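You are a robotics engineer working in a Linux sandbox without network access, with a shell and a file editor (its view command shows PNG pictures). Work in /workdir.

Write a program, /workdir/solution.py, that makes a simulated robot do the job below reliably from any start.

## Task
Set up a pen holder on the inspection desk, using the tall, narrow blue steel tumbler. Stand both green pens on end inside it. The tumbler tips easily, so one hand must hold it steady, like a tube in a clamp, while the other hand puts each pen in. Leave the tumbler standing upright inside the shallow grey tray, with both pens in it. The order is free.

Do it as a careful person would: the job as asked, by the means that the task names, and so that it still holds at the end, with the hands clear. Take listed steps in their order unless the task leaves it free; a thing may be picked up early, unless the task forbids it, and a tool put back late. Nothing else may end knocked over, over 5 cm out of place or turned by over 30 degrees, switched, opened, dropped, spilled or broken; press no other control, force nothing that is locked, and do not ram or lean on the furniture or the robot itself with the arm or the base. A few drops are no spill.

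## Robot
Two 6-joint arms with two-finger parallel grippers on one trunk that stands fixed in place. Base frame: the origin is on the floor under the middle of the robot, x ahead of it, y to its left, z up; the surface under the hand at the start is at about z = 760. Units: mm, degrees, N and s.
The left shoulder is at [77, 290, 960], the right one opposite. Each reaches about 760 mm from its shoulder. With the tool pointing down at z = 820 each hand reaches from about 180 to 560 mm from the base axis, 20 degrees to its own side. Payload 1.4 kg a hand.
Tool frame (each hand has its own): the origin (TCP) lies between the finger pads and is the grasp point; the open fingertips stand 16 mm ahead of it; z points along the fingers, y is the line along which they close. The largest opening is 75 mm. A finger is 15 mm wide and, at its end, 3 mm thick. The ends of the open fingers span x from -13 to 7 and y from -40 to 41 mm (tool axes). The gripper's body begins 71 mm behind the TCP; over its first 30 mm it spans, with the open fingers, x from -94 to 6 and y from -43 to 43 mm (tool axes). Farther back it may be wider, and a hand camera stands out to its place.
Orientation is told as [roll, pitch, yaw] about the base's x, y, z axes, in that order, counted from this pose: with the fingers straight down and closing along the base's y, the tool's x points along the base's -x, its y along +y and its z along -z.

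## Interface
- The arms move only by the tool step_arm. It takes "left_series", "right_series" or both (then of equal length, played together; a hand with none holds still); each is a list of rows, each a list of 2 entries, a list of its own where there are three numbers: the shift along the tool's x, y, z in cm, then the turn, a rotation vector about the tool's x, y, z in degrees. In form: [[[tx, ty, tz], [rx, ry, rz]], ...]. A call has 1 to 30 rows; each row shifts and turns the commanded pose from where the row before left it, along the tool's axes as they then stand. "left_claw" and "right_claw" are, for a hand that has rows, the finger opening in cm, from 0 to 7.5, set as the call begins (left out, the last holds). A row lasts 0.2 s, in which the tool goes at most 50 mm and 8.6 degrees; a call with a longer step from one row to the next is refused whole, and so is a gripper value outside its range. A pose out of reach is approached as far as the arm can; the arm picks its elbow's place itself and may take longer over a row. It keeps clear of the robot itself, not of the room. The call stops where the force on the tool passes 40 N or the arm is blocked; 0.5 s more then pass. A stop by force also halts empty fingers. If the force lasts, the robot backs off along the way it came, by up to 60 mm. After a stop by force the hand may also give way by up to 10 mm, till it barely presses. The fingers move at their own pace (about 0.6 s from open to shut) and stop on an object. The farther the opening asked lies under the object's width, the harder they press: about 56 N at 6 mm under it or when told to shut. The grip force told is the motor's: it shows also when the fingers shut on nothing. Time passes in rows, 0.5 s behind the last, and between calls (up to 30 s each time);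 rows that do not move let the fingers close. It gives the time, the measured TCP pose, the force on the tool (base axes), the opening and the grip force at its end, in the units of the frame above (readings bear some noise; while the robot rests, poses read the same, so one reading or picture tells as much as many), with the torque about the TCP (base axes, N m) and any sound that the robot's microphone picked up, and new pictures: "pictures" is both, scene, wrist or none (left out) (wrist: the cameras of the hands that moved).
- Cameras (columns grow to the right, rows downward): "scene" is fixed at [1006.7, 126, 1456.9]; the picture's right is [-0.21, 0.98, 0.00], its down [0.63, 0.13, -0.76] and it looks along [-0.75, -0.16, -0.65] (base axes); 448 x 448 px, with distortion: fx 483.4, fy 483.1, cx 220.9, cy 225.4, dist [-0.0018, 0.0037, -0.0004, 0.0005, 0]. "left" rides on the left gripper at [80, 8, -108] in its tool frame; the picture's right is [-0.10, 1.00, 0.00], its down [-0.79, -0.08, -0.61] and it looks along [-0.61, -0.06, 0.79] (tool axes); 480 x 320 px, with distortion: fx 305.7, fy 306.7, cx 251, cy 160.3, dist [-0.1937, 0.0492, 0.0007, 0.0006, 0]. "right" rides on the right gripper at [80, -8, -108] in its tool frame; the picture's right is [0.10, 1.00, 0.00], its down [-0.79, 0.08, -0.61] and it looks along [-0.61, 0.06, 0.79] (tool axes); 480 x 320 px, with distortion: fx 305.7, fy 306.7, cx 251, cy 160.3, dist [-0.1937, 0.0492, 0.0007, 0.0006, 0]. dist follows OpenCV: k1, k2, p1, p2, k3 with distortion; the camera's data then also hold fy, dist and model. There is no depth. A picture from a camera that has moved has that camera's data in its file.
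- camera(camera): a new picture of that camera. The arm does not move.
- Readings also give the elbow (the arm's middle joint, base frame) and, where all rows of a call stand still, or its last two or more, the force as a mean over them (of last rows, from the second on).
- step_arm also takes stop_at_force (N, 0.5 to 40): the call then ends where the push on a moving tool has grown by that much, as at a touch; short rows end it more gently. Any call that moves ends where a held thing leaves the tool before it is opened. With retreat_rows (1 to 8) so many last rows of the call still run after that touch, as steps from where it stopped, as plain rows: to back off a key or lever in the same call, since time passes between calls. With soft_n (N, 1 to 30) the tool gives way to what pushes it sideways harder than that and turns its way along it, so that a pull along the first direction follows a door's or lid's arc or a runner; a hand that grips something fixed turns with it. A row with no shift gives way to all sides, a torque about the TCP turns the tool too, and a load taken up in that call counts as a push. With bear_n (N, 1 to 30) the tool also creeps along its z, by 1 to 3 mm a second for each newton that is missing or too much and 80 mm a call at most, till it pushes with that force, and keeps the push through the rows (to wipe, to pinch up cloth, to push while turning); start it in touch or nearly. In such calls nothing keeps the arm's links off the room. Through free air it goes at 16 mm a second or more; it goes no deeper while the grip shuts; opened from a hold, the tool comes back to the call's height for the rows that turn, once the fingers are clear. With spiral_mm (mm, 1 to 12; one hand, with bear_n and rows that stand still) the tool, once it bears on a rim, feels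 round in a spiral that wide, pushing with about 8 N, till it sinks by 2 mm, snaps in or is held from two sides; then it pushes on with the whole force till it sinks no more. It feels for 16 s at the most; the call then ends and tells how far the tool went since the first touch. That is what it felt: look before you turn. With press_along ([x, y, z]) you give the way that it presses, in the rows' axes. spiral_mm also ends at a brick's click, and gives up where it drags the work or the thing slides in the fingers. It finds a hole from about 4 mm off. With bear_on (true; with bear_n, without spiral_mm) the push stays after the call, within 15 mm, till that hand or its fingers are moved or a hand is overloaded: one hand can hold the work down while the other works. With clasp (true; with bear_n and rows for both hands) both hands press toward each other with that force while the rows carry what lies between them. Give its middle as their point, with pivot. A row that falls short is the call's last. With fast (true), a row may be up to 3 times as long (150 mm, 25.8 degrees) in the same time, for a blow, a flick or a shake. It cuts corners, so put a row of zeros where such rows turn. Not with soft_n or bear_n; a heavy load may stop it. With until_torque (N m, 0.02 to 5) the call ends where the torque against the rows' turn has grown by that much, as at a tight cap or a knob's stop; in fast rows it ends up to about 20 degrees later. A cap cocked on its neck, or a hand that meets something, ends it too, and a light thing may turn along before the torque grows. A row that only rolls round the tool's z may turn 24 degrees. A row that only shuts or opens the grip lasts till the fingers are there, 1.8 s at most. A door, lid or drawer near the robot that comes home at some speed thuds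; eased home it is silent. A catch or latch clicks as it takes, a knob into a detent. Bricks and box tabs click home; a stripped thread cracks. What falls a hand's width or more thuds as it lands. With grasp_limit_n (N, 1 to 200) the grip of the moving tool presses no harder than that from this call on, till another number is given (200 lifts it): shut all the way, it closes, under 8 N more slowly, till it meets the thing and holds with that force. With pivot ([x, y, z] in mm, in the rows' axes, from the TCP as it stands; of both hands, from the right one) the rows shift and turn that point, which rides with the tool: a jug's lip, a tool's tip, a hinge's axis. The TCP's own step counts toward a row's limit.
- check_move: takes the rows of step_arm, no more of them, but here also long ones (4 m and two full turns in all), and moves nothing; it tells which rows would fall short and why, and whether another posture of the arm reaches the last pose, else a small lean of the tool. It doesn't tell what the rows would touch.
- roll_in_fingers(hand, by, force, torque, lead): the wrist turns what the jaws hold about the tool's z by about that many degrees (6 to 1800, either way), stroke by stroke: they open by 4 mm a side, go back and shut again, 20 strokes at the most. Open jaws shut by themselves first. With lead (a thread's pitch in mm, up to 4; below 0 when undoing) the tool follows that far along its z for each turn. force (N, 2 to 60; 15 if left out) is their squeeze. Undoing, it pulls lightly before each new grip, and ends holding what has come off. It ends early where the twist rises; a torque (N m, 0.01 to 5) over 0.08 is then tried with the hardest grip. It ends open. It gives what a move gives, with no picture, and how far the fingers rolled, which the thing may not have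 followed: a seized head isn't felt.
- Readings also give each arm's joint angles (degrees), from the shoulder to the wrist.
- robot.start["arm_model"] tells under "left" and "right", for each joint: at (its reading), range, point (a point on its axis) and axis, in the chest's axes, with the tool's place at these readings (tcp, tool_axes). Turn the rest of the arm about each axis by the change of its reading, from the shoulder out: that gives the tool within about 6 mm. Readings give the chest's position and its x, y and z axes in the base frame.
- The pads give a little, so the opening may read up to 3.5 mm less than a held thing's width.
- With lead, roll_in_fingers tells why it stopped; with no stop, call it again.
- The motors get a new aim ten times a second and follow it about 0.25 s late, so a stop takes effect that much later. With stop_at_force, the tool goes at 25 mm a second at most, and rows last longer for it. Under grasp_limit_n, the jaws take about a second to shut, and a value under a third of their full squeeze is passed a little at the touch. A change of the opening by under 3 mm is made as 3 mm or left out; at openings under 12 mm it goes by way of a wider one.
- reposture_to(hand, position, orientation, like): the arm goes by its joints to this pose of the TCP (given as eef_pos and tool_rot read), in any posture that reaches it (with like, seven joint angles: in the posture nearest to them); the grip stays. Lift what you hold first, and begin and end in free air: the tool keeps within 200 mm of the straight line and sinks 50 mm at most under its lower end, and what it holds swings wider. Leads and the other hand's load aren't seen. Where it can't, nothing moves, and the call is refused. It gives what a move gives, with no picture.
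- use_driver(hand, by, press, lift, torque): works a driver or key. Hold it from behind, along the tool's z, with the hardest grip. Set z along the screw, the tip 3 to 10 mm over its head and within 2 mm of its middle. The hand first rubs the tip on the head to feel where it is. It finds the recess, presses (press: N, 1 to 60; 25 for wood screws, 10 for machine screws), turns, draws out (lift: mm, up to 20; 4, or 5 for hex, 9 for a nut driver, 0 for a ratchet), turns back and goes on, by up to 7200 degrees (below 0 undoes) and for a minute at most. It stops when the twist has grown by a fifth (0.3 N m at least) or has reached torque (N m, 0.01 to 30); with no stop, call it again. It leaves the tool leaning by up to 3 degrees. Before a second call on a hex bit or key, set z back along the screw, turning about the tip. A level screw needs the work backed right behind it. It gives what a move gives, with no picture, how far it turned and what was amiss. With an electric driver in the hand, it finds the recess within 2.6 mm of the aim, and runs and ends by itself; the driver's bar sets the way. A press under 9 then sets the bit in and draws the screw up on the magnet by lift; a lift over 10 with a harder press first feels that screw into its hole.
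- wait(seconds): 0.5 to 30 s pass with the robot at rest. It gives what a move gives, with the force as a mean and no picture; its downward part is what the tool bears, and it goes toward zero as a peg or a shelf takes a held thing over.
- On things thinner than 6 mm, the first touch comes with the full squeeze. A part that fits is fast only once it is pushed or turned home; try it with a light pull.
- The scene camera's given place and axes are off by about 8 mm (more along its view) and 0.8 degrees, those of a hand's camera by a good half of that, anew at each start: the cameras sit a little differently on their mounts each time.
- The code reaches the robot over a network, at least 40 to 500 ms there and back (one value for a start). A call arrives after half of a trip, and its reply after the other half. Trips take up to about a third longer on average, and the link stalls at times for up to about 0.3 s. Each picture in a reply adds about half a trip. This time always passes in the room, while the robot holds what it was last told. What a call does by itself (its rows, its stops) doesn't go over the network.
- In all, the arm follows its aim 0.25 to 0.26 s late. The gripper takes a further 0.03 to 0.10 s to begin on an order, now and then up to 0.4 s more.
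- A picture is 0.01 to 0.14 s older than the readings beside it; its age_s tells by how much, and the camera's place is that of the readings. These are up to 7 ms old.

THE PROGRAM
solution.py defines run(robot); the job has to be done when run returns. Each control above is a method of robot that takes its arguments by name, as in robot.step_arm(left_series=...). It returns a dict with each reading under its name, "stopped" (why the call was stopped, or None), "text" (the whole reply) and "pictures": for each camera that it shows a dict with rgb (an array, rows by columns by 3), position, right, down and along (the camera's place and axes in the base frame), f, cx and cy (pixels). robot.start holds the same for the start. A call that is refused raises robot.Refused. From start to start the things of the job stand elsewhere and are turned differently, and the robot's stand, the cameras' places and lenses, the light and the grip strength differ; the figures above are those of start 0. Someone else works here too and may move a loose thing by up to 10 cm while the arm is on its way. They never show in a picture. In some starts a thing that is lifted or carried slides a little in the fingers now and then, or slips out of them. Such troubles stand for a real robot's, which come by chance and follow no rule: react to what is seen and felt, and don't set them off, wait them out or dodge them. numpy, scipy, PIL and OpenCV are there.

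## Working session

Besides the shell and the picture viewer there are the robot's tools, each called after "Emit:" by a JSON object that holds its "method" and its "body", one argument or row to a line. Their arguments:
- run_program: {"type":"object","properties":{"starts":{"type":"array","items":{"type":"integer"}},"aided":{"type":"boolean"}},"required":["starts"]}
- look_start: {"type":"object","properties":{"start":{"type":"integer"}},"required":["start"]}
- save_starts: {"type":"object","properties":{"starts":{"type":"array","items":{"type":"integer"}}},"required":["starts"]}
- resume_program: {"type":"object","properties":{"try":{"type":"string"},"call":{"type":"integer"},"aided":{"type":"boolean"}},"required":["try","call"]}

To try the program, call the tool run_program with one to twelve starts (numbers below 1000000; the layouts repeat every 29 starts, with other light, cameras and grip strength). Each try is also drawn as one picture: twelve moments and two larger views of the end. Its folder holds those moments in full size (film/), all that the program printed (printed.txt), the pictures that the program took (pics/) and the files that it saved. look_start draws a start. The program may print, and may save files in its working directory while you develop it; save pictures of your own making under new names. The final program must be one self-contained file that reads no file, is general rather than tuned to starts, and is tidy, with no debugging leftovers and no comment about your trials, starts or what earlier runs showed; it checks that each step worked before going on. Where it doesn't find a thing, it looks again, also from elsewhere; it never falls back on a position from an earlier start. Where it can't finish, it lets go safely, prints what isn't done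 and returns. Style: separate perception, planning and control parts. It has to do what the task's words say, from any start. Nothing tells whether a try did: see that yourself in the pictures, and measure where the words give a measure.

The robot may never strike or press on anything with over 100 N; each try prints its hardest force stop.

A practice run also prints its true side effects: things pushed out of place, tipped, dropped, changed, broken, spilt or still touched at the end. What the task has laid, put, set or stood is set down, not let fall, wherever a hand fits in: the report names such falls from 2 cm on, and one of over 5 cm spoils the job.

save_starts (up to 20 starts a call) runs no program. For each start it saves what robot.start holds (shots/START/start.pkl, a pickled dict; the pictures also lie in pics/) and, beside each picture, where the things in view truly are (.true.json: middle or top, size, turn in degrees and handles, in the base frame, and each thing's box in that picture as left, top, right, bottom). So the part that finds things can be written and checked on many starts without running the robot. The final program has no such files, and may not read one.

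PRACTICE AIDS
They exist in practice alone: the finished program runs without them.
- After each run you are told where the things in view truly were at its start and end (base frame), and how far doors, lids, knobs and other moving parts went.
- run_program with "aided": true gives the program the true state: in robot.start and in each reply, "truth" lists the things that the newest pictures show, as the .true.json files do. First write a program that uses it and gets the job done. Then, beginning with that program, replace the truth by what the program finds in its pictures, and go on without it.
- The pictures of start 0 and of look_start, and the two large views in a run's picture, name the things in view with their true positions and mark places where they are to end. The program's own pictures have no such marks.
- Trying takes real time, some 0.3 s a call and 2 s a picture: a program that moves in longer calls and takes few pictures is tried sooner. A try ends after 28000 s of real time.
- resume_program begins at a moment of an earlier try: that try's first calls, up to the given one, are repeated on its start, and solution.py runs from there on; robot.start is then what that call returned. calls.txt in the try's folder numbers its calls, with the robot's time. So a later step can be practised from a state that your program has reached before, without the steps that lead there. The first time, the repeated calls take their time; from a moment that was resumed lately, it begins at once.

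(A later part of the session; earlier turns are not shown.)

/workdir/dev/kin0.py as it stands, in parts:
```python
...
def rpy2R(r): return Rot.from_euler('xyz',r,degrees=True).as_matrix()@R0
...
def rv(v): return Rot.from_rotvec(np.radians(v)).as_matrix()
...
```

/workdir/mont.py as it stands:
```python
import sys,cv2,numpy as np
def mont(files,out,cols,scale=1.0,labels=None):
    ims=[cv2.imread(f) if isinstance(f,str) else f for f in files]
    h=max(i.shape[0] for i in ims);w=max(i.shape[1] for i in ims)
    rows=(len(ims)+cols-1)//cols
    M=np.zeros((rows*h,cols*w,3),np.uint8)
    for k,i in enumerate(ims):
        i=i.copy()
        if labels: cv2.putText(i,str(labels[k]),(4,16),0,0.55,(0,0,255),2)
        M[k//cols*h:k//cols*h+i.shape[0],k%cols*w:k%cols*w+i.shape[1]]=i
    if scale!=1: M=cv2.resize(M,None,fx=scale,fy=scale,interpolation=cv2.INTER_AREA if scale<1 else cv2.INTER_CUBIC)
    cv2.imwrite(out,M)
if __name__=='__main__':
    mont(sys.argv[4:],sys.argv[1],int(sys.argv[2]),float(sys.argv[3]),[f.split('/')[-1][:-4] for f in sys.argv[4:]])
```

```bash
cd /workdir/runs/003_start0; python3 -c "
import pickle
L=pickle.load(open('log.pkl','rb'))
for i in [19,20,29,30]:
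    print('-----',L[i][0]); print('\n'.join(l for l in L[i][2]['text'].split('\n') if not l.startswith(('left_','right_','chest'))), [k for k in L[i][2] if not k.startswith(('left_','right_'))])
"; cd /workdir; python3 mont.py pics/m1.png 4 1 runs/003_start0/pics/02[2-9]*.png runs/003_start0/pics/03*.png
```

```text
----- l
t: 18.8
left hand out of reach, approached as far as the arm can: row 3 (row 3: joint 4 at its end (1 is at the shoulder); short by 12.0 mm and 0.0 degrees)
left joints allow a turn about the tool's z of: [150.0, -100.0] ['stopped', 'text', 't', 'left hand out of reach, approached as far as the arm can', "left joints allow a turn about the tool's z of", 'chest position', 'chest axes', 'truth', 'pictures']
----- l
t: 22.4
left joints allow a turn about the tool's z of: [110.0, -120.0] ['stopped', 'text', 't', "left joints allow a turn about the tool's z of", 'chest position', 'chest axes', 'truth', 'pictures']
----- r
t: 33.1
right hand out of reach, approached as far as the arm can: row 5 (row 5: joint 4 at its end (1 is at the shoulder); short by 1.0 mm and 6.0 degrees)
right joints allow a turn about the tool's z of: [0.0, 0.0] ['stopped', 'text', 't', 'right hand out of reach, approached as far as the arm can', "right joints allow a turn about the tool's z of", 'chest position', 'chest axes', 'truth', 'pictures']
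----- 
taken ['stopped', 'text', 'taken', 'truth', 'pictures']
```

View /workdir/pics/m1.png

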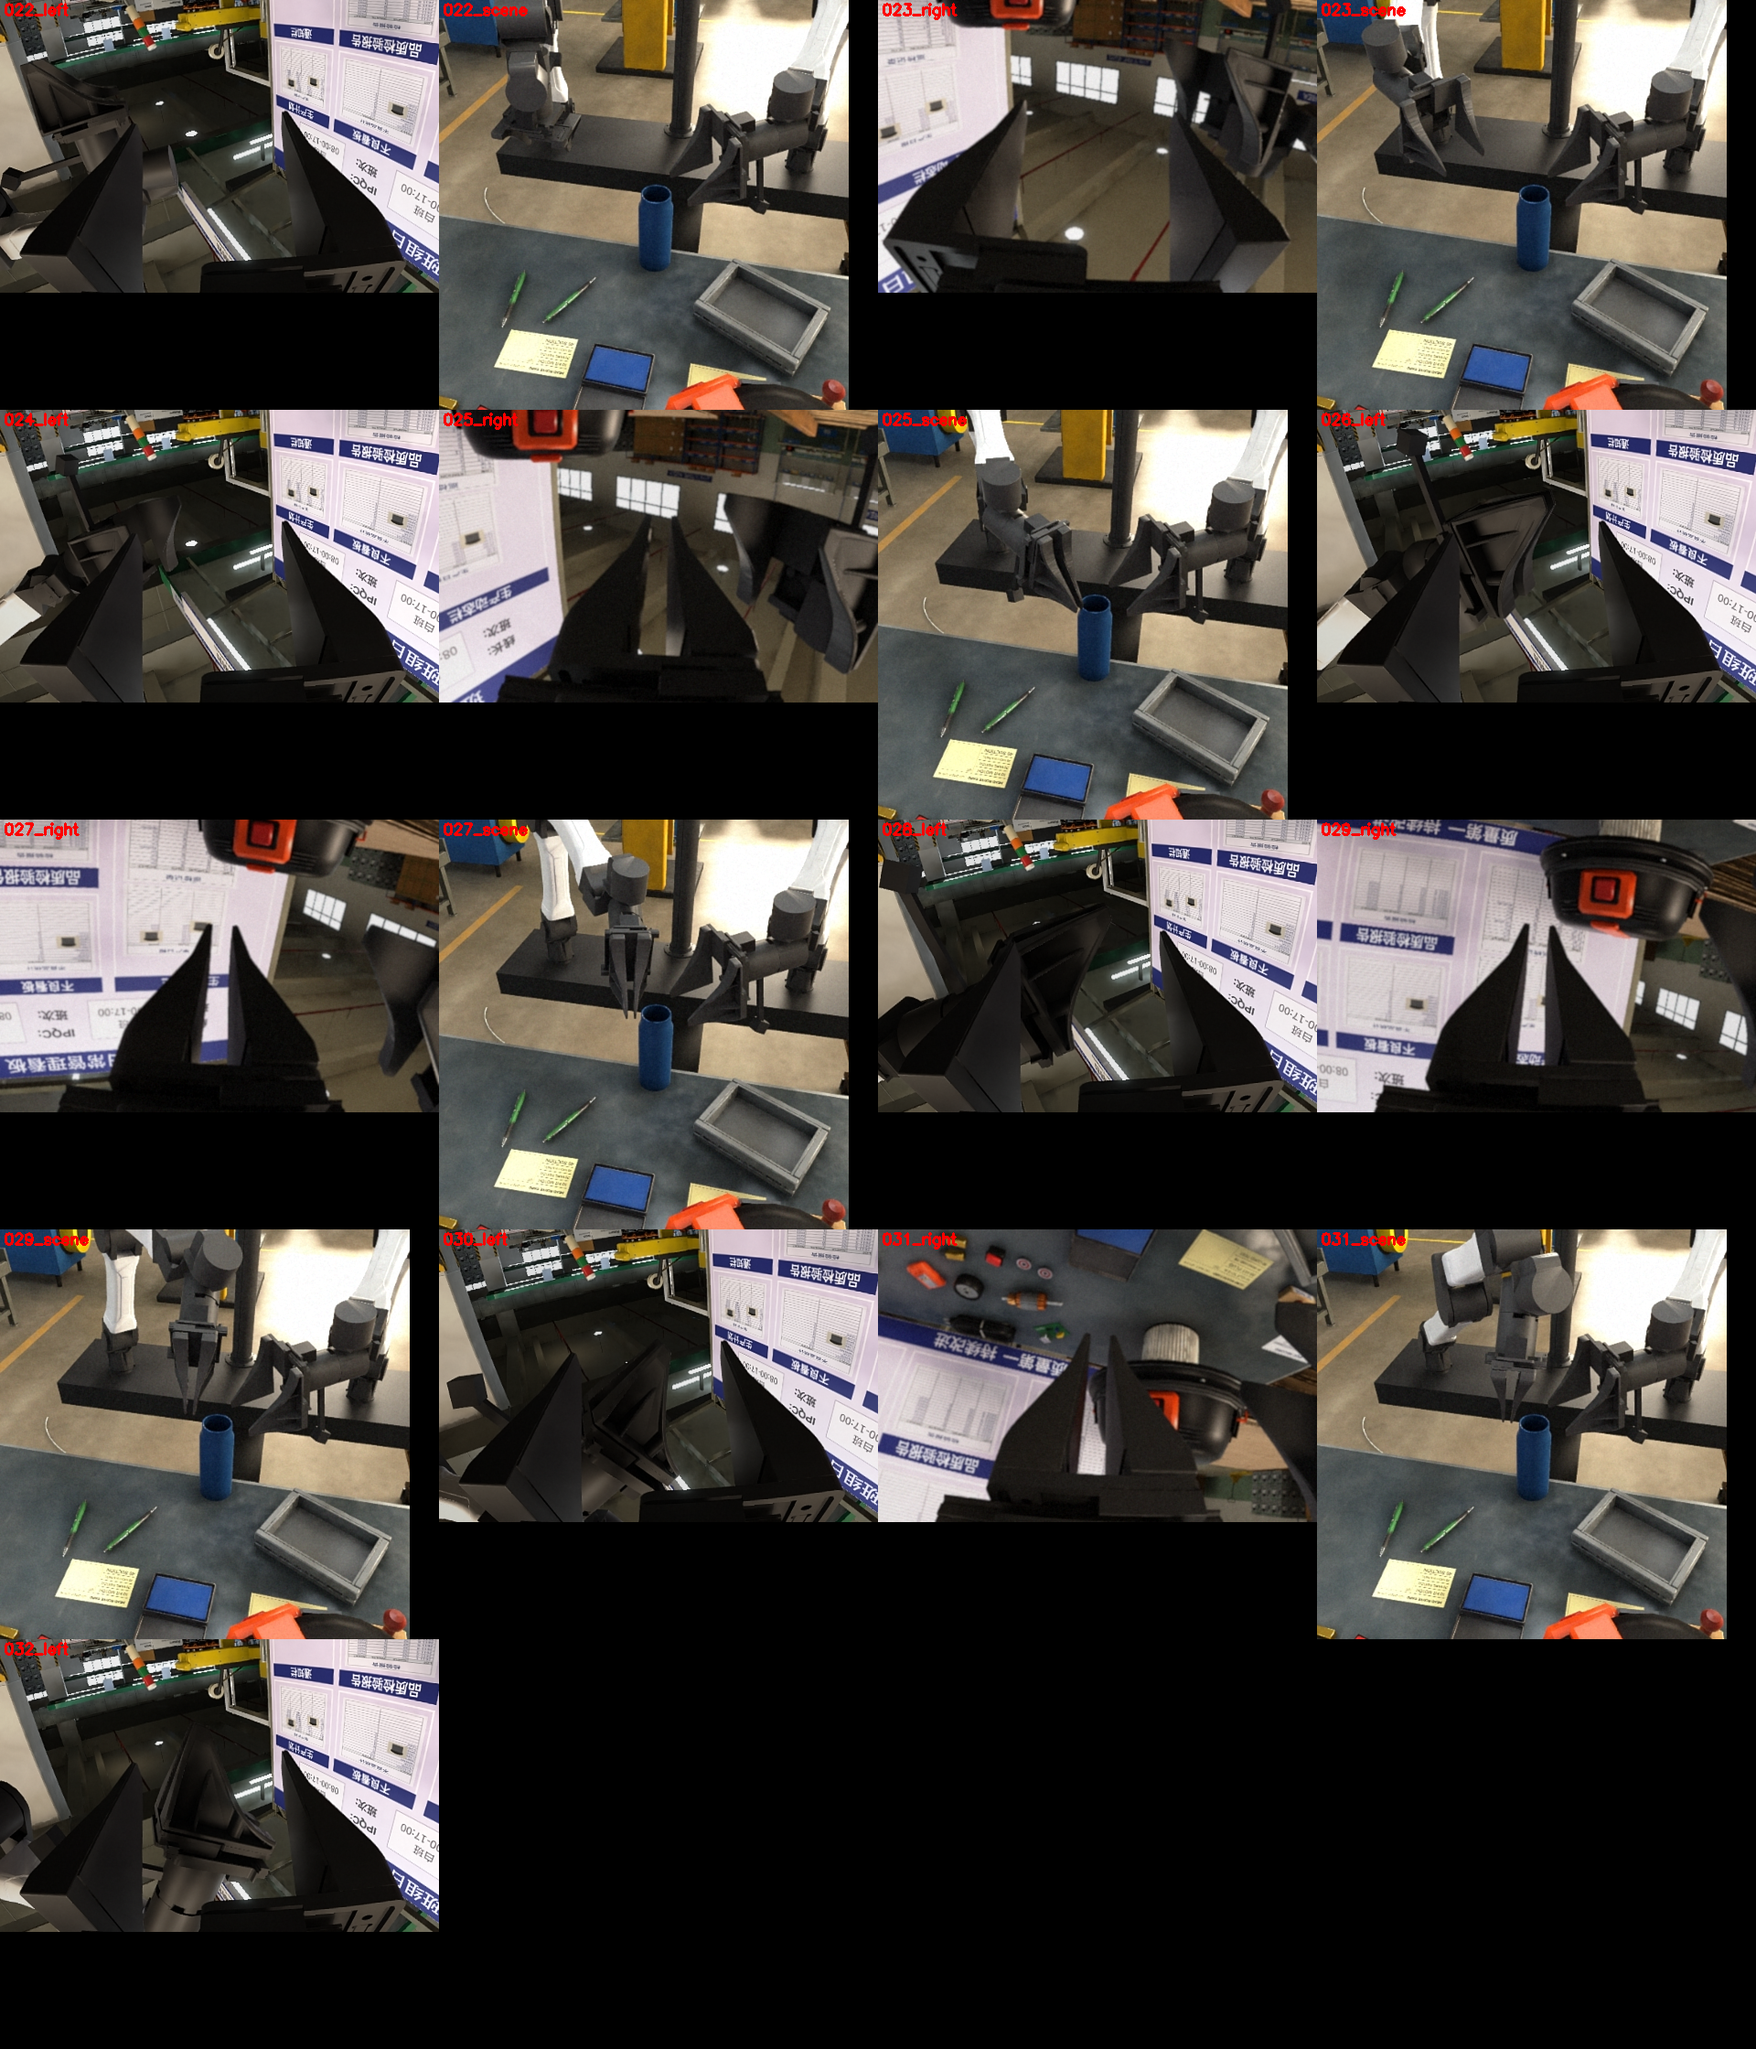

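```bash
cd /workdir/dev && cat > truecam.py <<'E'
import json,pickle,numpy as np
from kin0 import *
from scipy.optimize import least_squares
np.set_printoptions(precision=1,suppress=True,linewidth=200)
def camR(p): return Rot.from_matrix(np.array([p['right'],p['down'],p['along']]).T).as_matrix()
def proj(p,P,R=None,c=None):
    R=camR(p) if R is None else R; c=np.array(p['position']) if c is None else c
    X=(np.asarray(P,float)-c)@R; x=X[...,0]/X[...,2];y=X[...,1]/X[...,2]
    k1,k2,p1,p2,_=p['dist'];r2=x*x+y*y;g=1+k1*r2+k2*r2*r2
    return np.stack([p['f']*(x*g+2*p1*x*y+p2*(r2+2*x*x))+p['cx'],p['fy']*(y*g+p1*(r2+2*y*y)+2*p2*x*y)+p['cy']],-1)
def pts(t):
    c=np.array(t['centre']);s=np.array(t['size'])/2
    if t['name']=='steel tumbler':
        a=np.linspace(0,6.283,40);return np.vstack([np.c_[r*np.cos(a),r*np.sin(a),a*0+z] for r,z in[(32,-90),(34,-85),(34,62),(29,90)]])+c
    C=np.array([[i,j,k] for i in(-1,1) for j in(-1,1) for k in(-1,1)])*s
    if t['name']=='pen': C=np.array([[-71,0,0],[71,0,0]]+[[i*55,j*5,k*5] for i in(-1,1) for j in(-1,1) for k in(-1,1)],float)
    return C@rv([0,0,t['yaw']]).T+c
def res(p,T,R,c,show=False):
    o=[]
    for t in T:
        u=proj(p,pts(t),R,c);b=np.r_[u.min(0),u.max(0)];e=b-np.array(t['box'])
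        if show: print('   ',t['name'],t['box'],e)
        o.append(e)
    return np.concatenate(o)
def fit(p,things,show=False):
    T=[t for t in things if 'box' in t and 'size' in t and 'centre' in t and t['name'] not in('grey rag','QC PASS stamp')]
    R=camR(p);c=np.array(p['position'])
    if len(T)<3: return None
    r=least_squares(lambda x:np.r_[res(p,T,rv(x[:3])@R,c+x[3:]),x[3:]/20],np.zeros(6),loss='soft_l1')
    if show: res(p,T,rv(r.x[:3])@R,c+r.x[3:],True)
    return r.x,np.median(np.abs(r.fun)),len(T)
if __name__=='__main__':
  for s in range(14):
    d=pickle.load(open(f'../shots/{s}/start.pkl','rb'))
    for c in['scene','left','right']:
        th=json.load(open(f'../shots/{s}/pics/000_{c}.true.json'))['things']
        print(s,c,fit(d['pictures'][c],th,s==4))
E
python3 truecam.py
```

```text
0 scene (array([  0.3,   1.5,  -0.2,   3.4, -13.8,  -6. ]), np.float64(0.7596518205497773), 7)
0 left (array([-0.9, -1.7,  2. , -7.7,  6. , -5.9]), np.float64(1.0212971411671106), 6)
0 right (array([-4. ,  0.7,  0.9,  7.6,  0.8, -2.5]), np.float64(1.0887064308615777), 7)
1 scene (array([ 0.2, -0.1,  0.3, 16.9, -4. , 10.6]), np.float64(0.6852263280015904), 7)
1 left (array([-1.6, -1.3, -0.9,  5.3, 22.8, -2.9]), np.float64(1.6397149085400997), 7)
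1 right (array([  3.4,  -1.7,   6.3,   2.7, -50.1, -17.5]), np.float64(3.42251651369088), 6)
2 scene (array([ 0.8, -1. , -0.5, -9.8, -0.7,  3.6]), np.float64(0.2752715181969734), 4)
2 left (array([  2.9,  -2.6,   1.3, -11.5, -12.8,   1. ]), np.float64(0.6714646436721807), 4)
2 right (array([-15.5,  33.6,  -5. , 232.7, 128.6, 185.7]), np.float64(5.50369354091967), 4)
3 scene (array([-0.6,  0.5,  0.2,  8.1, -4.7, -5. ]), np.float64(0.4136711898317458), 7)
3 left (array([ 3.7,  0.4, -6.1, -3.7,  6.9, -0.4]), np.float64(1.5037287985472858), 7)
3 right (array([-2.5, -0.2,  2.9,  1.5, -3.9, -1.6]), np.float64(0.8099229344946366), 6)
    steel tumbler [182, 222, 219, 297] [ 0.3  0.5 -0.1 -0.9]
    pen [74, 167, 80, 213] [-0.2  0.7  0.1  0.6]
    pen [113, 203, 168, 224] [ 0.1 -0.4 -1.   0.1]
    head route card [26, 269, 92, 332] [-0.1 -0.5  0.5 -0.1]
    sample tray [193, 323, 334, 454] [-1.  -1.7 -1.7 10.2]
    ink pad [32, 319, 129, 414] [-0.6 -1.   1.7  0.2]
    cord route card [119, 385, 197, 454] [ 0.4 -1.6  0.4 16.1]
    rocker switch [-8, 315, 0, 336] [-12.1  -1.3   1.8   1.6]
    ball bearing [-8, 342, 8, 357] [-0.1 -2.   1.   1.4]
4 scene (array([ 0.7,  0.6, -0.6, 10.1,  4.5, 16.8]), np.float64(0.6127017743044121), 9)
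    steel tumbler [188, 57, 274, 212] [-0.9  0.5  0.1 -1.5]
    pen [-12, 161, 44, 186] [-25.7  -6.1   0.8  -0. ]
    pen [33, 80, 97, 139] [ 0.9  2.1 -2.   0.2]
    head route card [181, 214, 206, 248] [-57.4  -0.2   1.    3.8]
    sample tray [344, 27, 515, 183] [ 0.3 10.9  0.3  2.9]
    ink pad [213, 208, 290, 271] [ 0.9 -1.7 -0.1  2.2]
    cord route card [320, 188, 398, 231] [ 0.3 -2.  -0.4 -1.5]
    ball bearing [191, 275, 204, 285] [ 0.1 -1.6  1.5  0.1]
4 left (array([ 2.5,  1.4, -3.2,  0.3,  8.5,  7.4]), np.float64(0.8944826075358776), 8)
    steel tumbler [418, 30, 515, 180] [-10.2  17.3  58.9  -0.3]
    pen [42, 22, 155, 110] [22.5 12.6  6.8 -2.7]
    pen [177, -4, 317, 41] [14.3 14.3  0.2  5.9]
    head route card [222, 182, 314, 226] [ 0.9 -0.1 -3.7 -3.2]
    sample tray [487, 166, 515, 205] [-23.4 -67.5 144.8  -7.8]
    ink pad [311, 211, 332, 262] [ -6.8 -16.5  62.8   0.8]
    cord route card [429, 202, 503, 245] [-25.3  -1.1 -24.7 -10.6]
    carbon brush [176, 241, 207, 255] [-0.5  0.6 -1.5  1.8]
    rocker switch [226, 248, 248, 271] [-1.4  0.2 -2.6  1.2]
    ball bearing [257, 255, 272, 268] [-5.4 -1.4 -0.7  0.6]
4 right (array([  0.6,   3.9,   3.8,  14.2, -38.3,  28. ]), np.float64(3.245392272893696), 10)
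5 scene (array([ 0.2,  0.4, -0.7, -5.9,  4.1, -7.3]), np.float64(0.3545462625347682), 5)
5 left (array([-0.5,  0.1, -1.9,  3.3,  4.1, -7.4]), np.float64(0.4157616049788544), 5)
5 right (array([ 2.9, -0.1,  1.5,  0.2, -6. , 25.7]), np.float64(2.106202236368091), 5)
6 scene (array([ 0. ,  0.6,  0.6,  4.7, -2.9,  0.9]), np.float64(0.4827996393656804), 6)
6 left (array([  1.7,  22. ,   4.3, 131.7,  34.2, 239.8]), np.float64(6.5827535052237875), 4)
6 right (array([  1.2,   0.2,  -0.1,  -4.4, -13.3,   1.7]), np.float64(1.0480473983156884), 6)
7 scene (array([  1. ,  -0.6,  -0.5,   2.5, -17.7,  16.4]), np.float64(0.8224510908974025), 7)
7 left (array([ -2.2,  -2.8,   5.9,  -9.1, -28.3,  -1.9]), np.float64(1.2513151361693815), 6)
7 right (array([ 0.7,  0.5, -0.1,  2.1,  9.5, 10.1]), np.float64(0.9441410962345458), 7)
8 scene (array([ 0.9, -0.7, -0.5, -3.3, -8.7, 11.7]), np.float64(0.2377514280767059), 7)
8 left (array([ 3.8,  1.4, -0.2, -0.9,  4.4,  2.8]), np.float64(0.3686212792544552), 5)
8 right (array([ 1. ,  0.3, -0.8,  5.8,  0. ,  2.9]), np.float64(0.49757965564725737), 6)
9 scene (array([-0. ,  0.1,  0.4, -3.8,  2.4, -8.2]), np.float64(0.2957022524317381), 7)
9 left (array([  0.2,  -2.9,   0. , -11.3, -24. ,  18. ]), np.float64(3.078281659774248), 6)
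9 right (array([-3.6,  4. , -0.3, 12.2, 12.2, 31.6]), np.float64(2.398052519296357), 7)
10 scene (array([ 0.5, -0.3,  0.2,  3.1,  5.2,  1.5]), np.float64(0.3004763441192324), 11)
10 left (array([ 1.8, 10.8,  0.3, 45.6,  7.2, 54.6]), np.float64(2.7293457763352458), 7)
10 right (array([  0.3,  -1.8,   1.7,  -6.7,  -0.5, -11.3]), np.float64(0.9201078586609128), 10)
11 scene (array([ 0.4,  0.3,  0.2,  4.8, -1.4, -4.7]), np.float64(0.37938825646733676), 7)
11 left (array([ 0.9, -0.6,  0.1,  3.8,  1.7, -6.3]), np.float64(1.6005546283907393), 6)
11 right (array([  1.4,   2.8,   1.6,   6.9, -19.6,  11.9]), np.float64(2.5039341601081446), 7)
12 scene (array([ -1.2,  -0. ,   0.2,   0.6,  12.8, -11.3]), np.float64(0.5023905120818313), 7)
12 left (array([ 3.4,  2.8,  1.6, 11.4,  1.3, 13.5]), np.float64(0.6744873062497408), 6)
12 right (array([ 1.2, -2.2,  1.8, -5.3, -5.3,  4.9]), np.float64(2.1713780101675866), 7)
13 scene (array([ 0.4,  0.5, -0.5,  7.6,  2. , -4.3]), np.float64(0.3058078990688671), 4)
13 left (array([ -3.3, -11.4,   1.4, -49.7,   9.8, -58.7]), np.float64(1.687149733518396), 3)
13 right (array([  0.8,  -3.3,   2.7,  -6.5, -13. , -17.4]), np.float64(1.0375018582581106), 4)
```

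```bash
cd /workdir/dev && python3 -c "
from truecam import *
for s in range(12):
    d=pickle.load(open(f'../shots/{s}/start.pkl','rb'))
    for h in ['left','right']:
        p=d['pictures'][h];R=rpy2R(d[h+'_tool_rot']);t=np.array(d[h+'_eef_pos'])
        print(s,h,R.T@(p['position']-t),(R.T@p['along']*100),(R.T@p['right']*100),p['f'],p['cx'],p['cy'],p['dist']*100,p['rgb'].shape)
    p=d['pictures']['scene'];print('      ',p['f'],p['dist']*100,p['rgb'].shape)
"
cd /workdir; python3 -c "
from mont import *
L=[]
for f,x,y in [('1/pics/000_right',240,150),('14/pics/000_right',130,95),('4/pics/000_right',100,70),('7/pics/000_right',250,100),('2/pics/000_scene',95,367),('5/pics/000_scene',105,380)]:
    im=cv2.imread(f'shots/{f}.png');L.append(cv2.resize(im[y-45:y+45,x-70:x+70],None,fx=4,fy=4,interpolation=cv2.INTER_CUBIC))
mont(L,'pics/m1.png',3)
"
```

```text
0 left [  79.     7.1 -108.1] [-60.9  -5.9  79.1] [-9.7 99.5 -0. ] 305.7 251.0 160.3 [-19.4   4.9   0.1   0.1   0. ] (320, 480, 3)
0 right [  80.5   -7.4 -107.7] [-60.9   6.   79.1] [ 9.8 99.5  0. ] 305.7 251.0 160.3 [-19.4   4.9   0.1   0.1   0. ] (320, 480, 3)
       483.4 [-0.2  0.4 -0.   0.1  0. ] (448, 448, 3)
1 left [  80.4    6.8 -107.8] [-61.   -5.8  79. ] [-9.7 99.5 -0.2] 305.7 251.0 160.3 [-19.4   4.9   0.1   0.1   0. ] (320, 480, 3)
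1 right [  79.6   -6.8 -107.8] [-61.1   6.1  78.9] [ 9.8 99.5 -0.1] 305.7 251.0 160.3 [-19.4   4.9   0.1   0.1   0. ] (320, 480, 3)
       452.9 [-0.2  0.4 -0.   0.1  0. ] (448, 448, 3)
2 left [  80.3    8.5 -107.6] [-61.   -6.1  79. ] [-9.9 99.5  0. ] 305.7 251.0 160.3 [-19.4   4.9   0.1   0.1   0. ] (320, 480, 3)
2 right [  79.1   -8.6 -107.7] [-61.    5.9  79. ] [ 9.6 99.5  0.1] 305.7 251.0 160.3 [-19.4   4.9   0.1   0.1   0. ] (320, 480, 3)
       604.6 [-0.2  0.4 -0.   0.1  0. ] (448, 448, 3)
3 left [  78.9    8.  -107.8] [-61.   -5.9  79. ] [-9.7 99.5  0. ] 305.7 251.0 160.3 [-19.4   4.9   0.1   0.1   0. ] (320, 480, 3)
3 right [  80.7   -8.4 -108. ] [-61.    5.8  79. ] [ 9.7 99.5  0.2] 305.7 251.0 160.3 [-19.4   4.9   0.1   0.1   0. ] (320, 480, 3)
       604.6 [-0.2  0.4 -0.   0.1  0. ] (448, 448, 3)
4 left [  80.8    8.2 -107.7] [-60.9  -6.   79.1] [-9.7 99.5  0.1] 305.7 251.0 160.3 [-19.4   4.9   0.1   0.1   0. ] (320, 480, 3)
4 right [  78.7   -8.1 -107.7] [-60.9   5.9  79.1] [ 9.8 99.5  0. ] 305.7 251.0 160.3 [-19.4   4.9   0.1   0.1   0. ] (320, 480, 3)
       476.5 [-0.2  0.4 -0.   0.1  0. ] (448, 448, 3)
5 left [  80.8    7.6 -107.7] [-60.9  -5.9  79.1] [-9.7 99.5 -0. ] 305.7 251.0 160.3 [-19.4   4.9   0.1   0.1   0. ] (320, 480, 3)
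5 right [  78.7   -7.6 -107.7] [-61.   6.  79.] [ 9.8 99.5 -0.1] 305.7 251.0 160.3 [-19.4   4.9   0.1   0.1   0. ] (320, 480, 3)
       543.0 [-0.2  0.4 -0.   0.1  0. ] (448, 448, 3)
6 left [  79.1    8.3 -107.8] [-60.9  -6.   79.1] [-9.8 99.5  0. ] 305.7 251.0 160.3 [-19.4   4.9   0.1   0.1   0. ] (320, 480, 3)
6 right [  80.7   -8.2 -108. ] [-60.9   6.1  79. ] [ 9.8 99.5 -0.1] 305.7 251.0 160.3 [-19.4   4.9   0.1   0.1   0. ] (320, 480, 3)
       508.9 [-0.2  0.4 -0.   0.1  0. ] (448, 448, 3)
7 left [  78.9    8.3 -107.8] [-60.8  -6.1  79.2] [-9.8 99.5  0.1] 305.7 251.0 160.3 [-19.4   4.9   0.1   0.1   0. ] (320, 480, 3)
7 right [  81.    -8.4 -107.8] [-60.9   6.   79.1] [ 9.7 99.5 -0.1] 305.7 251.0 160.3 [-19.4   4.9   0.1   0.1   0. ] (320, 480, 3)
       502.7 [-0.2  0.4 -0.   0.1  0. ] (448, 448, 3)
8 left [  80.7    8.5 -107.8] [-61.   -5.9  79. ] [-9.8 99.5 -0.1] 305.7 251.0 160.3 [-19.4   4.9   0.1   0.1   0. ] (320, 480, 3)
8 right [  78.8   -8.2 -107.8] [-60.9   6.   79.1] [ 9.7 99.5 -0.1] 305.7 251.0 160.3 [-19.4   4.9   0.1   0.1   0. ] (320, 480, 3)
       438.2 [-0.2  0.4 -0.   0.1  0. ] (448, 448, 3)
9 left [  79.     7.3 -107.7] [-60.9  -6.2  79.1] [-9.7 99.5  0.3] 305.7 251.0 160.3 [-19.4   4.9   0.1   0.1   0. ] (320, 480, 3)
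9 right [  80.9   -7.4 -108. ] [-60.8   5.8  79.1] [ 9.7 99.5  0.2] 305.7 251.0 160.3 [-19.4   4.9   0.1   0.1   0. ] (320, 480, 3)
       424.8 [-0.2  0.4 -0.   0.1  0. ] (448, 448, 3)
10 left [  80.9    7.5 -107.9] [-60.9  -6.   79.1] [-9.7 99.5  0.1] 305.7 251.0 160.3 [-19.4   4.9   0.1   0.1   0. ] (320, 480, 3)
10 right [  78.5   -7.1 -107.8] [-60.9   5.9  79.1] [ 9.8 99.5  0.1] 305.7 251.0 160.3 [-19.4   4.9   0.1   0.1   0. ] (320, 480, 3)
       408.3 [-0.2  0.4 -0.   0.1  0. ] (448, 448, 3)
11 left [  78.8    7.7 -107.9] [-60.9  -6.1  79.1] [-9.9 99.5 -0. ] 305.7 251.0 160.3 [-19.4   4.9   0.1   0.1   0. ] (320, 480, 3)
11 right [  80.9   -7.4 -107.8] [-60.9   5.9  79.1] [ 9.7 99.5  0. ] 305.7 251.0 160.3 [-19.4   4.9   0.1   0.1   0. ] (320, 480, 3)
       389.1 [-0.2  0.4 -0.   0.1  0. ] (448, 448, 3)
```

View /workdir/pics/m1.png

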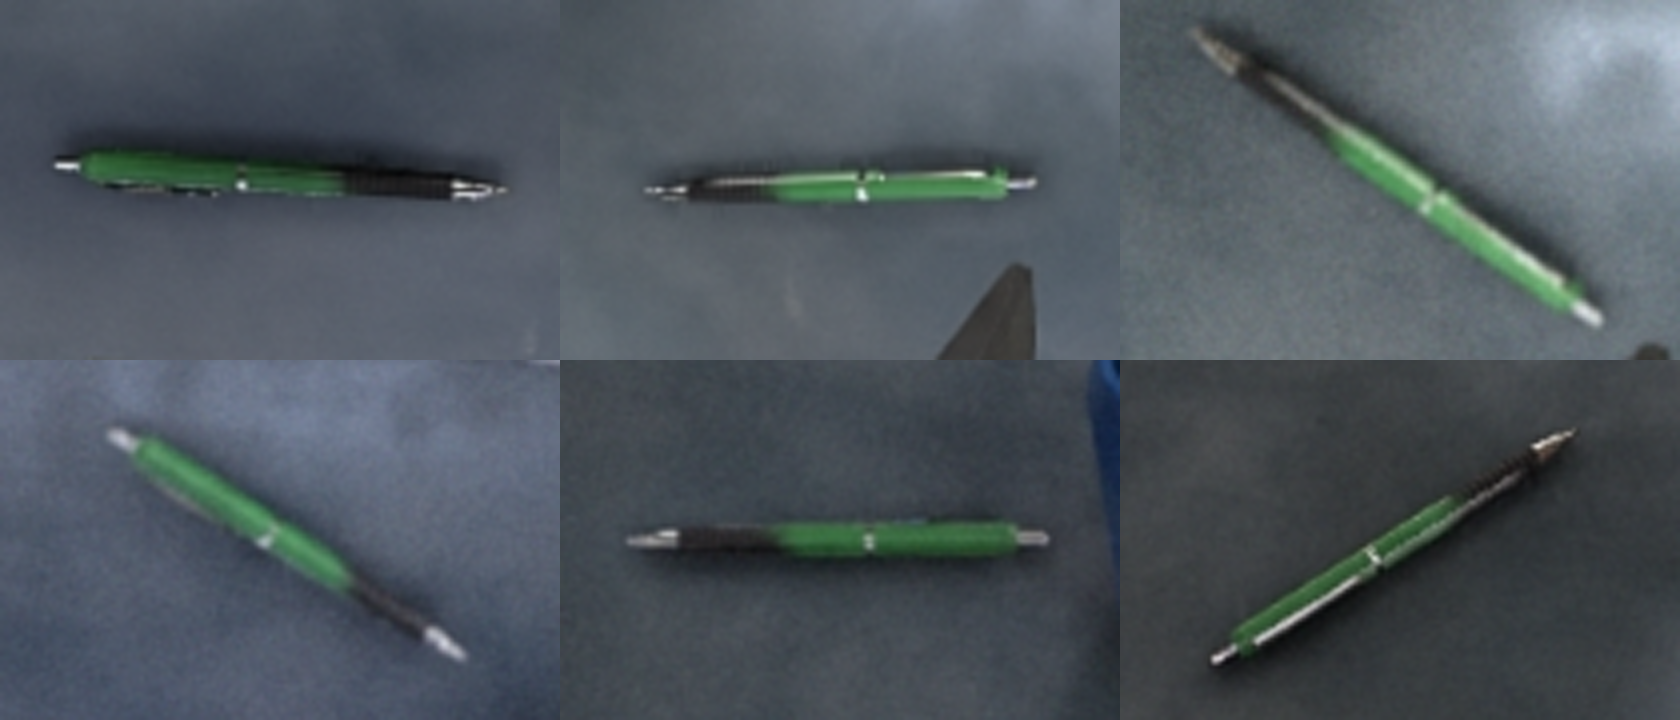

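```bash
cd /workdir/dev && cat > kin1.py <<'E'
import numpy as np, pickle, cv2
from scipy.spatial.transform import Rotation
np.set_printoptions(precision=1,suppress=True,linewidth=200)
DOWN=np.diag([-1.,1.,-1.])
LEVEL=np.array([[0,0,1.],[0,1,0],[-1,0,0]])
def rv(v): return Rotation.from_rotvec(np.radians(v)).as_matrix()
def vr(R): return np.degrees(Rotation.from_matrix(R).as_rotvec())
def rpy2R(r): return Rotation.from_euler('xyz',r,degrees=True).as_matrix()@DOWN
def turn(axis,deg):
    a=np.radians(deg);c,s=np.cos(a),np.sin(a);R=np.zeros(np.shape(a)+(3,3));i,j=(axis+1)%3,(axis+2)%3
    R[...,axis,axis]=1;R[...,i,i]=c;R[...,j,j]=c;R[...,i,j]=-s;R[...,j,i]=s
    return R
def toolR(az,down,roll=0): return turn(2,az)@turn(1,down)@turn(0,roll)@LEVEL
IDX=[0,1,3,4,5,6]
class Arm:
    lim=np.array([[-148,173],[-88,118],[2,175],[-88,88],[2,178],[-118,118.]])
    def __init__(s,side):
        s.s=1 if side=='right' else -1; s.base=np.array([60,-300.*s.s,960])
    def fk(s,q):
        q=np.asarray(q,float);Z=turn(2,s.s*q[...,0])
        sh=s.base+Z@[20,0,0]; el=sh+Z@turn(1,q[...,1])@[0,0,264]
        j4=el+Z@turn(1,q[...,1]+q[...,2]-90)@[245,0,60]
        L=Z@turn(1,q[...,1]+q[...,2]+q[...,3]-90); w=j4+L@[74,0,0]
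        R=L@turn(2,-s.s*(q[...,4]-90))@turn(0,s.s*q[...,5])@LEVEL
        return w+R@[44,0,166.3],R
    def ik(s,p,R):
        w=p-R@[44,0,166.3]-s.base; yaw=np.degrees(np.arctan2(w[...,1],w[...,0]))
        M=turn(2,-yaw)@R@LEVEL.T
        th=np.arctan2(-M[...,2,0],M[...,0,0]); wy=np.degrees(np.arcsin(np.clip(M[...,1,0],-1,1))); ro=np.degrees(np.arctan2(-M[...,1,2],M[...,1,1]))
        r=np.hypot(w[...,0],w[...,1])-20-74*np.cos(th); z=w[...,2]+74*np.sin(th)
        a,b=264,np.hypot(245,60); d=np.hypot(r,z); c=(d*d-a*a-b*b)/(2*a*b)
        bend=np.arccos(np.where(abs(c)<1,c,np.nan))
        q2=np.degrees(np.arctan2(r,z)-np.arctan2(b*np.sin(bend),a+b*np.cos(bend))); q3=np.degrees(bend+np.arctan2(60,245))
        return np.stack([s.s*yaw,q2,q3,np.degrees(th)-q2-q3+90,90-s.s*wy,s.s*ro],-1)
    def margin(s,q): return np.nan_to_num(np.minimum(q-s.lim[:,0],s.lim[:,1]-q).min(-1),nan=-99)
E
cat > exp_base.py <<'E'
class Bot:
    def __init__(s,robot):
        s.r=robot; s.last=robot.start; s.log=[('start',None,robot.start)]
        s.arm={h:Arm(h) for h in('left','right')}
        s.cmd={h:s.pose(h) for h in('left','right')}
    def pose(s,h): return np.array(s.last[h+'_eef_pos']),rpy2R(s.last[h+'_tool_rot'])
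    def q(s,h): return np.array(s.last[h+'_joint angles'])[IDX]
    def rows(s,h,poses):
        p,R=s.cmd[h];out=[]
        for p2,R2 in poses:
            out.append([list(R.T@(p2-p)/10),list(vr(R.T@R2))]);p,R=p2,R2
        return out
    def line(s,h,p2,R2,mm=30,deg=7):
        p,R=s.cmd[h];p2=np.array(p2,float);v=vr(R.T@R2)
        n=int(max(1,np.ceil(np.linalg.norm(p2-p)/mm),np.ceil(np.linalg.norm(v)/deg)))
        return [(p+(p2-p)*k/n,R@rv(v*k/n)) for k in range(1,n+1)]
    def jline(s,h,p2,R2,mm=30,deg=7):
        a=s.arm[h];q0=a.ik(*s.cmd[h]);q1=a.ik(np.array(p2,float),R2)
        for n in range(1,200):
            P,R=a.fk(q0+np.linspace(0,1,n+1)[:,None]*(q1-q0))
            if np.linalg.norm(np.diff(P,axis=0),axis=1).max()<mm and np.linalg.norm(vr(R[1:]@R[:-1].transpose(0,2,1)),axis=1).max()<deg: break
        return list(zip(P[1:],R[1:]))
    def go(s,h,p2,R2,tag='',mm=30,deg=7,still=1,joint=False,**kw):
        q=s.arm[h].ik(np.array(p2,float),R2)
        if s.arm[h].margin(q)<1: print(tag,'UNREACHABLE',q);return None
        L=(s.jline if joint else s.line)(h,p2,R2,mm,deg);L+=[L[-1]]*still
        while L:
            part,L=L[:30],L[30:]
            k=dict(kw)
            if L: k.pop('pictures',None)
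            s.last=s.r.step_arm(**{h+'_series':s.rows(h,part)},**k)
            s.cmd[h]=part[-1]
            extra=[f'{k}: {v}' for k,v in s.last.items() if not k.startswith(('left_','right_','chest','text','pictures','truth')) and 'joints allow' not in k and k!='t' and v is not None]
            if s.last['stopped'] or any('out of reach' in e for e in extra) or 'bear_n' in kw:
                print('  resync from',s.cmd[h][0],'to',s.pose(h)[0]); s.cmd[h]=s.pose(h);break
        s.log.append((tag,dict(s.cmd),s.last))
        p,R=s.pose(h)
        print(len(s.log)-1,tag,h,'t',s.last['t'],'p',p,'dp',(p-s.cmd[h][0]),'dR',vr(R@s.cmd[h][1].T),'q',s.q(h).round(),'F',s.last[h+'_wrist_force'],'w',s.last[h+'_grip_width'],s.last[h+'_finger_force'],extra or '')
        return s.last
    def cam(s,c,tag=''):
        r=s.r.camera(camera=c);s.log.append((tag,dict(s.cmd),dict(s.last,**r)));return r
    def save(s,name='log.pkl'): pickle.dump(s.log,open(name,'wb'))
E
cat > exp2.py <<'E'
def run(robot):
    b=Bot(robot)
    T=robot.start['truth']
    tum=np.array([t for t in T if t['name']=='steel tumbler'][0]['centre'])
    pens=[t for t in T if t['name']=='pen']
    try:
        b.go('right',[300,-330,1000],toolR(0,80),'r',joint=True,pictures='wrist')
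        b.go('left',[330,280,1020],toolR(0,75),'l',joint=True,pictures='both')
        az=np.degrees(np.arctan2(tum[1]-300,tum[0]-60))-25
        u=np.array([np.cos(np.radians(az)),np.sin(np.radians(az)),0])
        c=np.array([tum[0],tum[1],0])
        for back,z,dn in [(110,1000,70),(120,930,50),(110,900,30),(110,890,10),(80,890,10),(55,890,10),(55,890,20),(55,890,35),(110,930,35)]:
            b.go('left',c-u*back+[0,0,z],toolR(az,dn),'lt',joint=True,pictures='wrist')
        b.cam('scene')
        b.go('left',[330,330,1000],toolR(0,70),'l',joint=True,pictures='wrist')
        for p,az,dn,ro in [([400,-250,950],0,85,0),([400,-250,950],0,70,0),([400,-250,950],0,50,0),([400,-250,950],30,70,0),([400,-250,950],-30,70,0),([400,-250,950],0,80,60),([400,-250,950],0,80,-60),([400,-250,900],0,80,-100),([400,-250,900],0,80,0),([400,-250,900],0,80,100),([400,-250,950],0,70,0),([500,-250,900],0,70,0),([400,-200,900],0,70,0)]:
            b.go('right',p,toolR(az,dn,ro),'r',joint=True,pictures='wrist')
        for w in [5,3,1,0,7.5]:
            b.go('right',*b.cmd['right'],'w',still=3,pictures='wrist',right_claw=w)
    finally: b.save()
E
cat kin1.py exp_base.py exp2.py > ../solution.py; python3 -c "
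from kin1 import *
for s in range(3):
  d=pickle.load(open(f'../shots/{s}/start.pkl','rb'))
  for h in ['left','right']:
    a=Arm(h);q=np.array(d[h+'_joint angles'])[IDX];p,R=a.fk(q);print(p-d[h+'_eef_pos'],vr(R@rpy2R(d[h+'_tool_rot']).T),a.ik(p,R)-q)
q=np.array([20,30,100,-20,50,40.]);print(a.ik(*a.fk(q)))
import kin0
for h in ['left','right']: print(kin0.Arm(d,h).fk(q)[0],Arm(h).fk(q)[0],vr(kin0.Arm(d,h).fk(q)[1]@Arm(h).fk(q)[1].T))
"
```

```text
[ 0.3 -0.1 -0.1] [ 0.  0. -0.] [-0.  0. -0. -0.  0. -0.]
[ 0.5 -0.2  0.1] [-0.  -0.1 -0. ] [ 0. -0.  0. -0.  0.  0.]
[0.3 0.  0.2] [ 0.  -0.1 -0. ] [ 0. -0.  0. -0.  0.  0.]
[ 0.1  0.  -0.3] [-0. -0. -0.] [ 0.  0.  0. -0.  0.  0.]
[-0.2  0.2 -0.3] [ 0.   0.1 -0. ] [-0. -0.  0.  0.  0. -0.]
[ 0.3 -0.  -0.3] [-0. -0.  0.] [-0.  0. -0.  0.  0. -0.]
[ 20.  30. 100. -20.  50.  40.]
[522.4  -5.1 982.6] [522.4  -5.1 982.8] [-0. -0. -0.]
[522.4   5.2 982.7] [522.4   5.1 982.8] [-0. -0. -0.]
```

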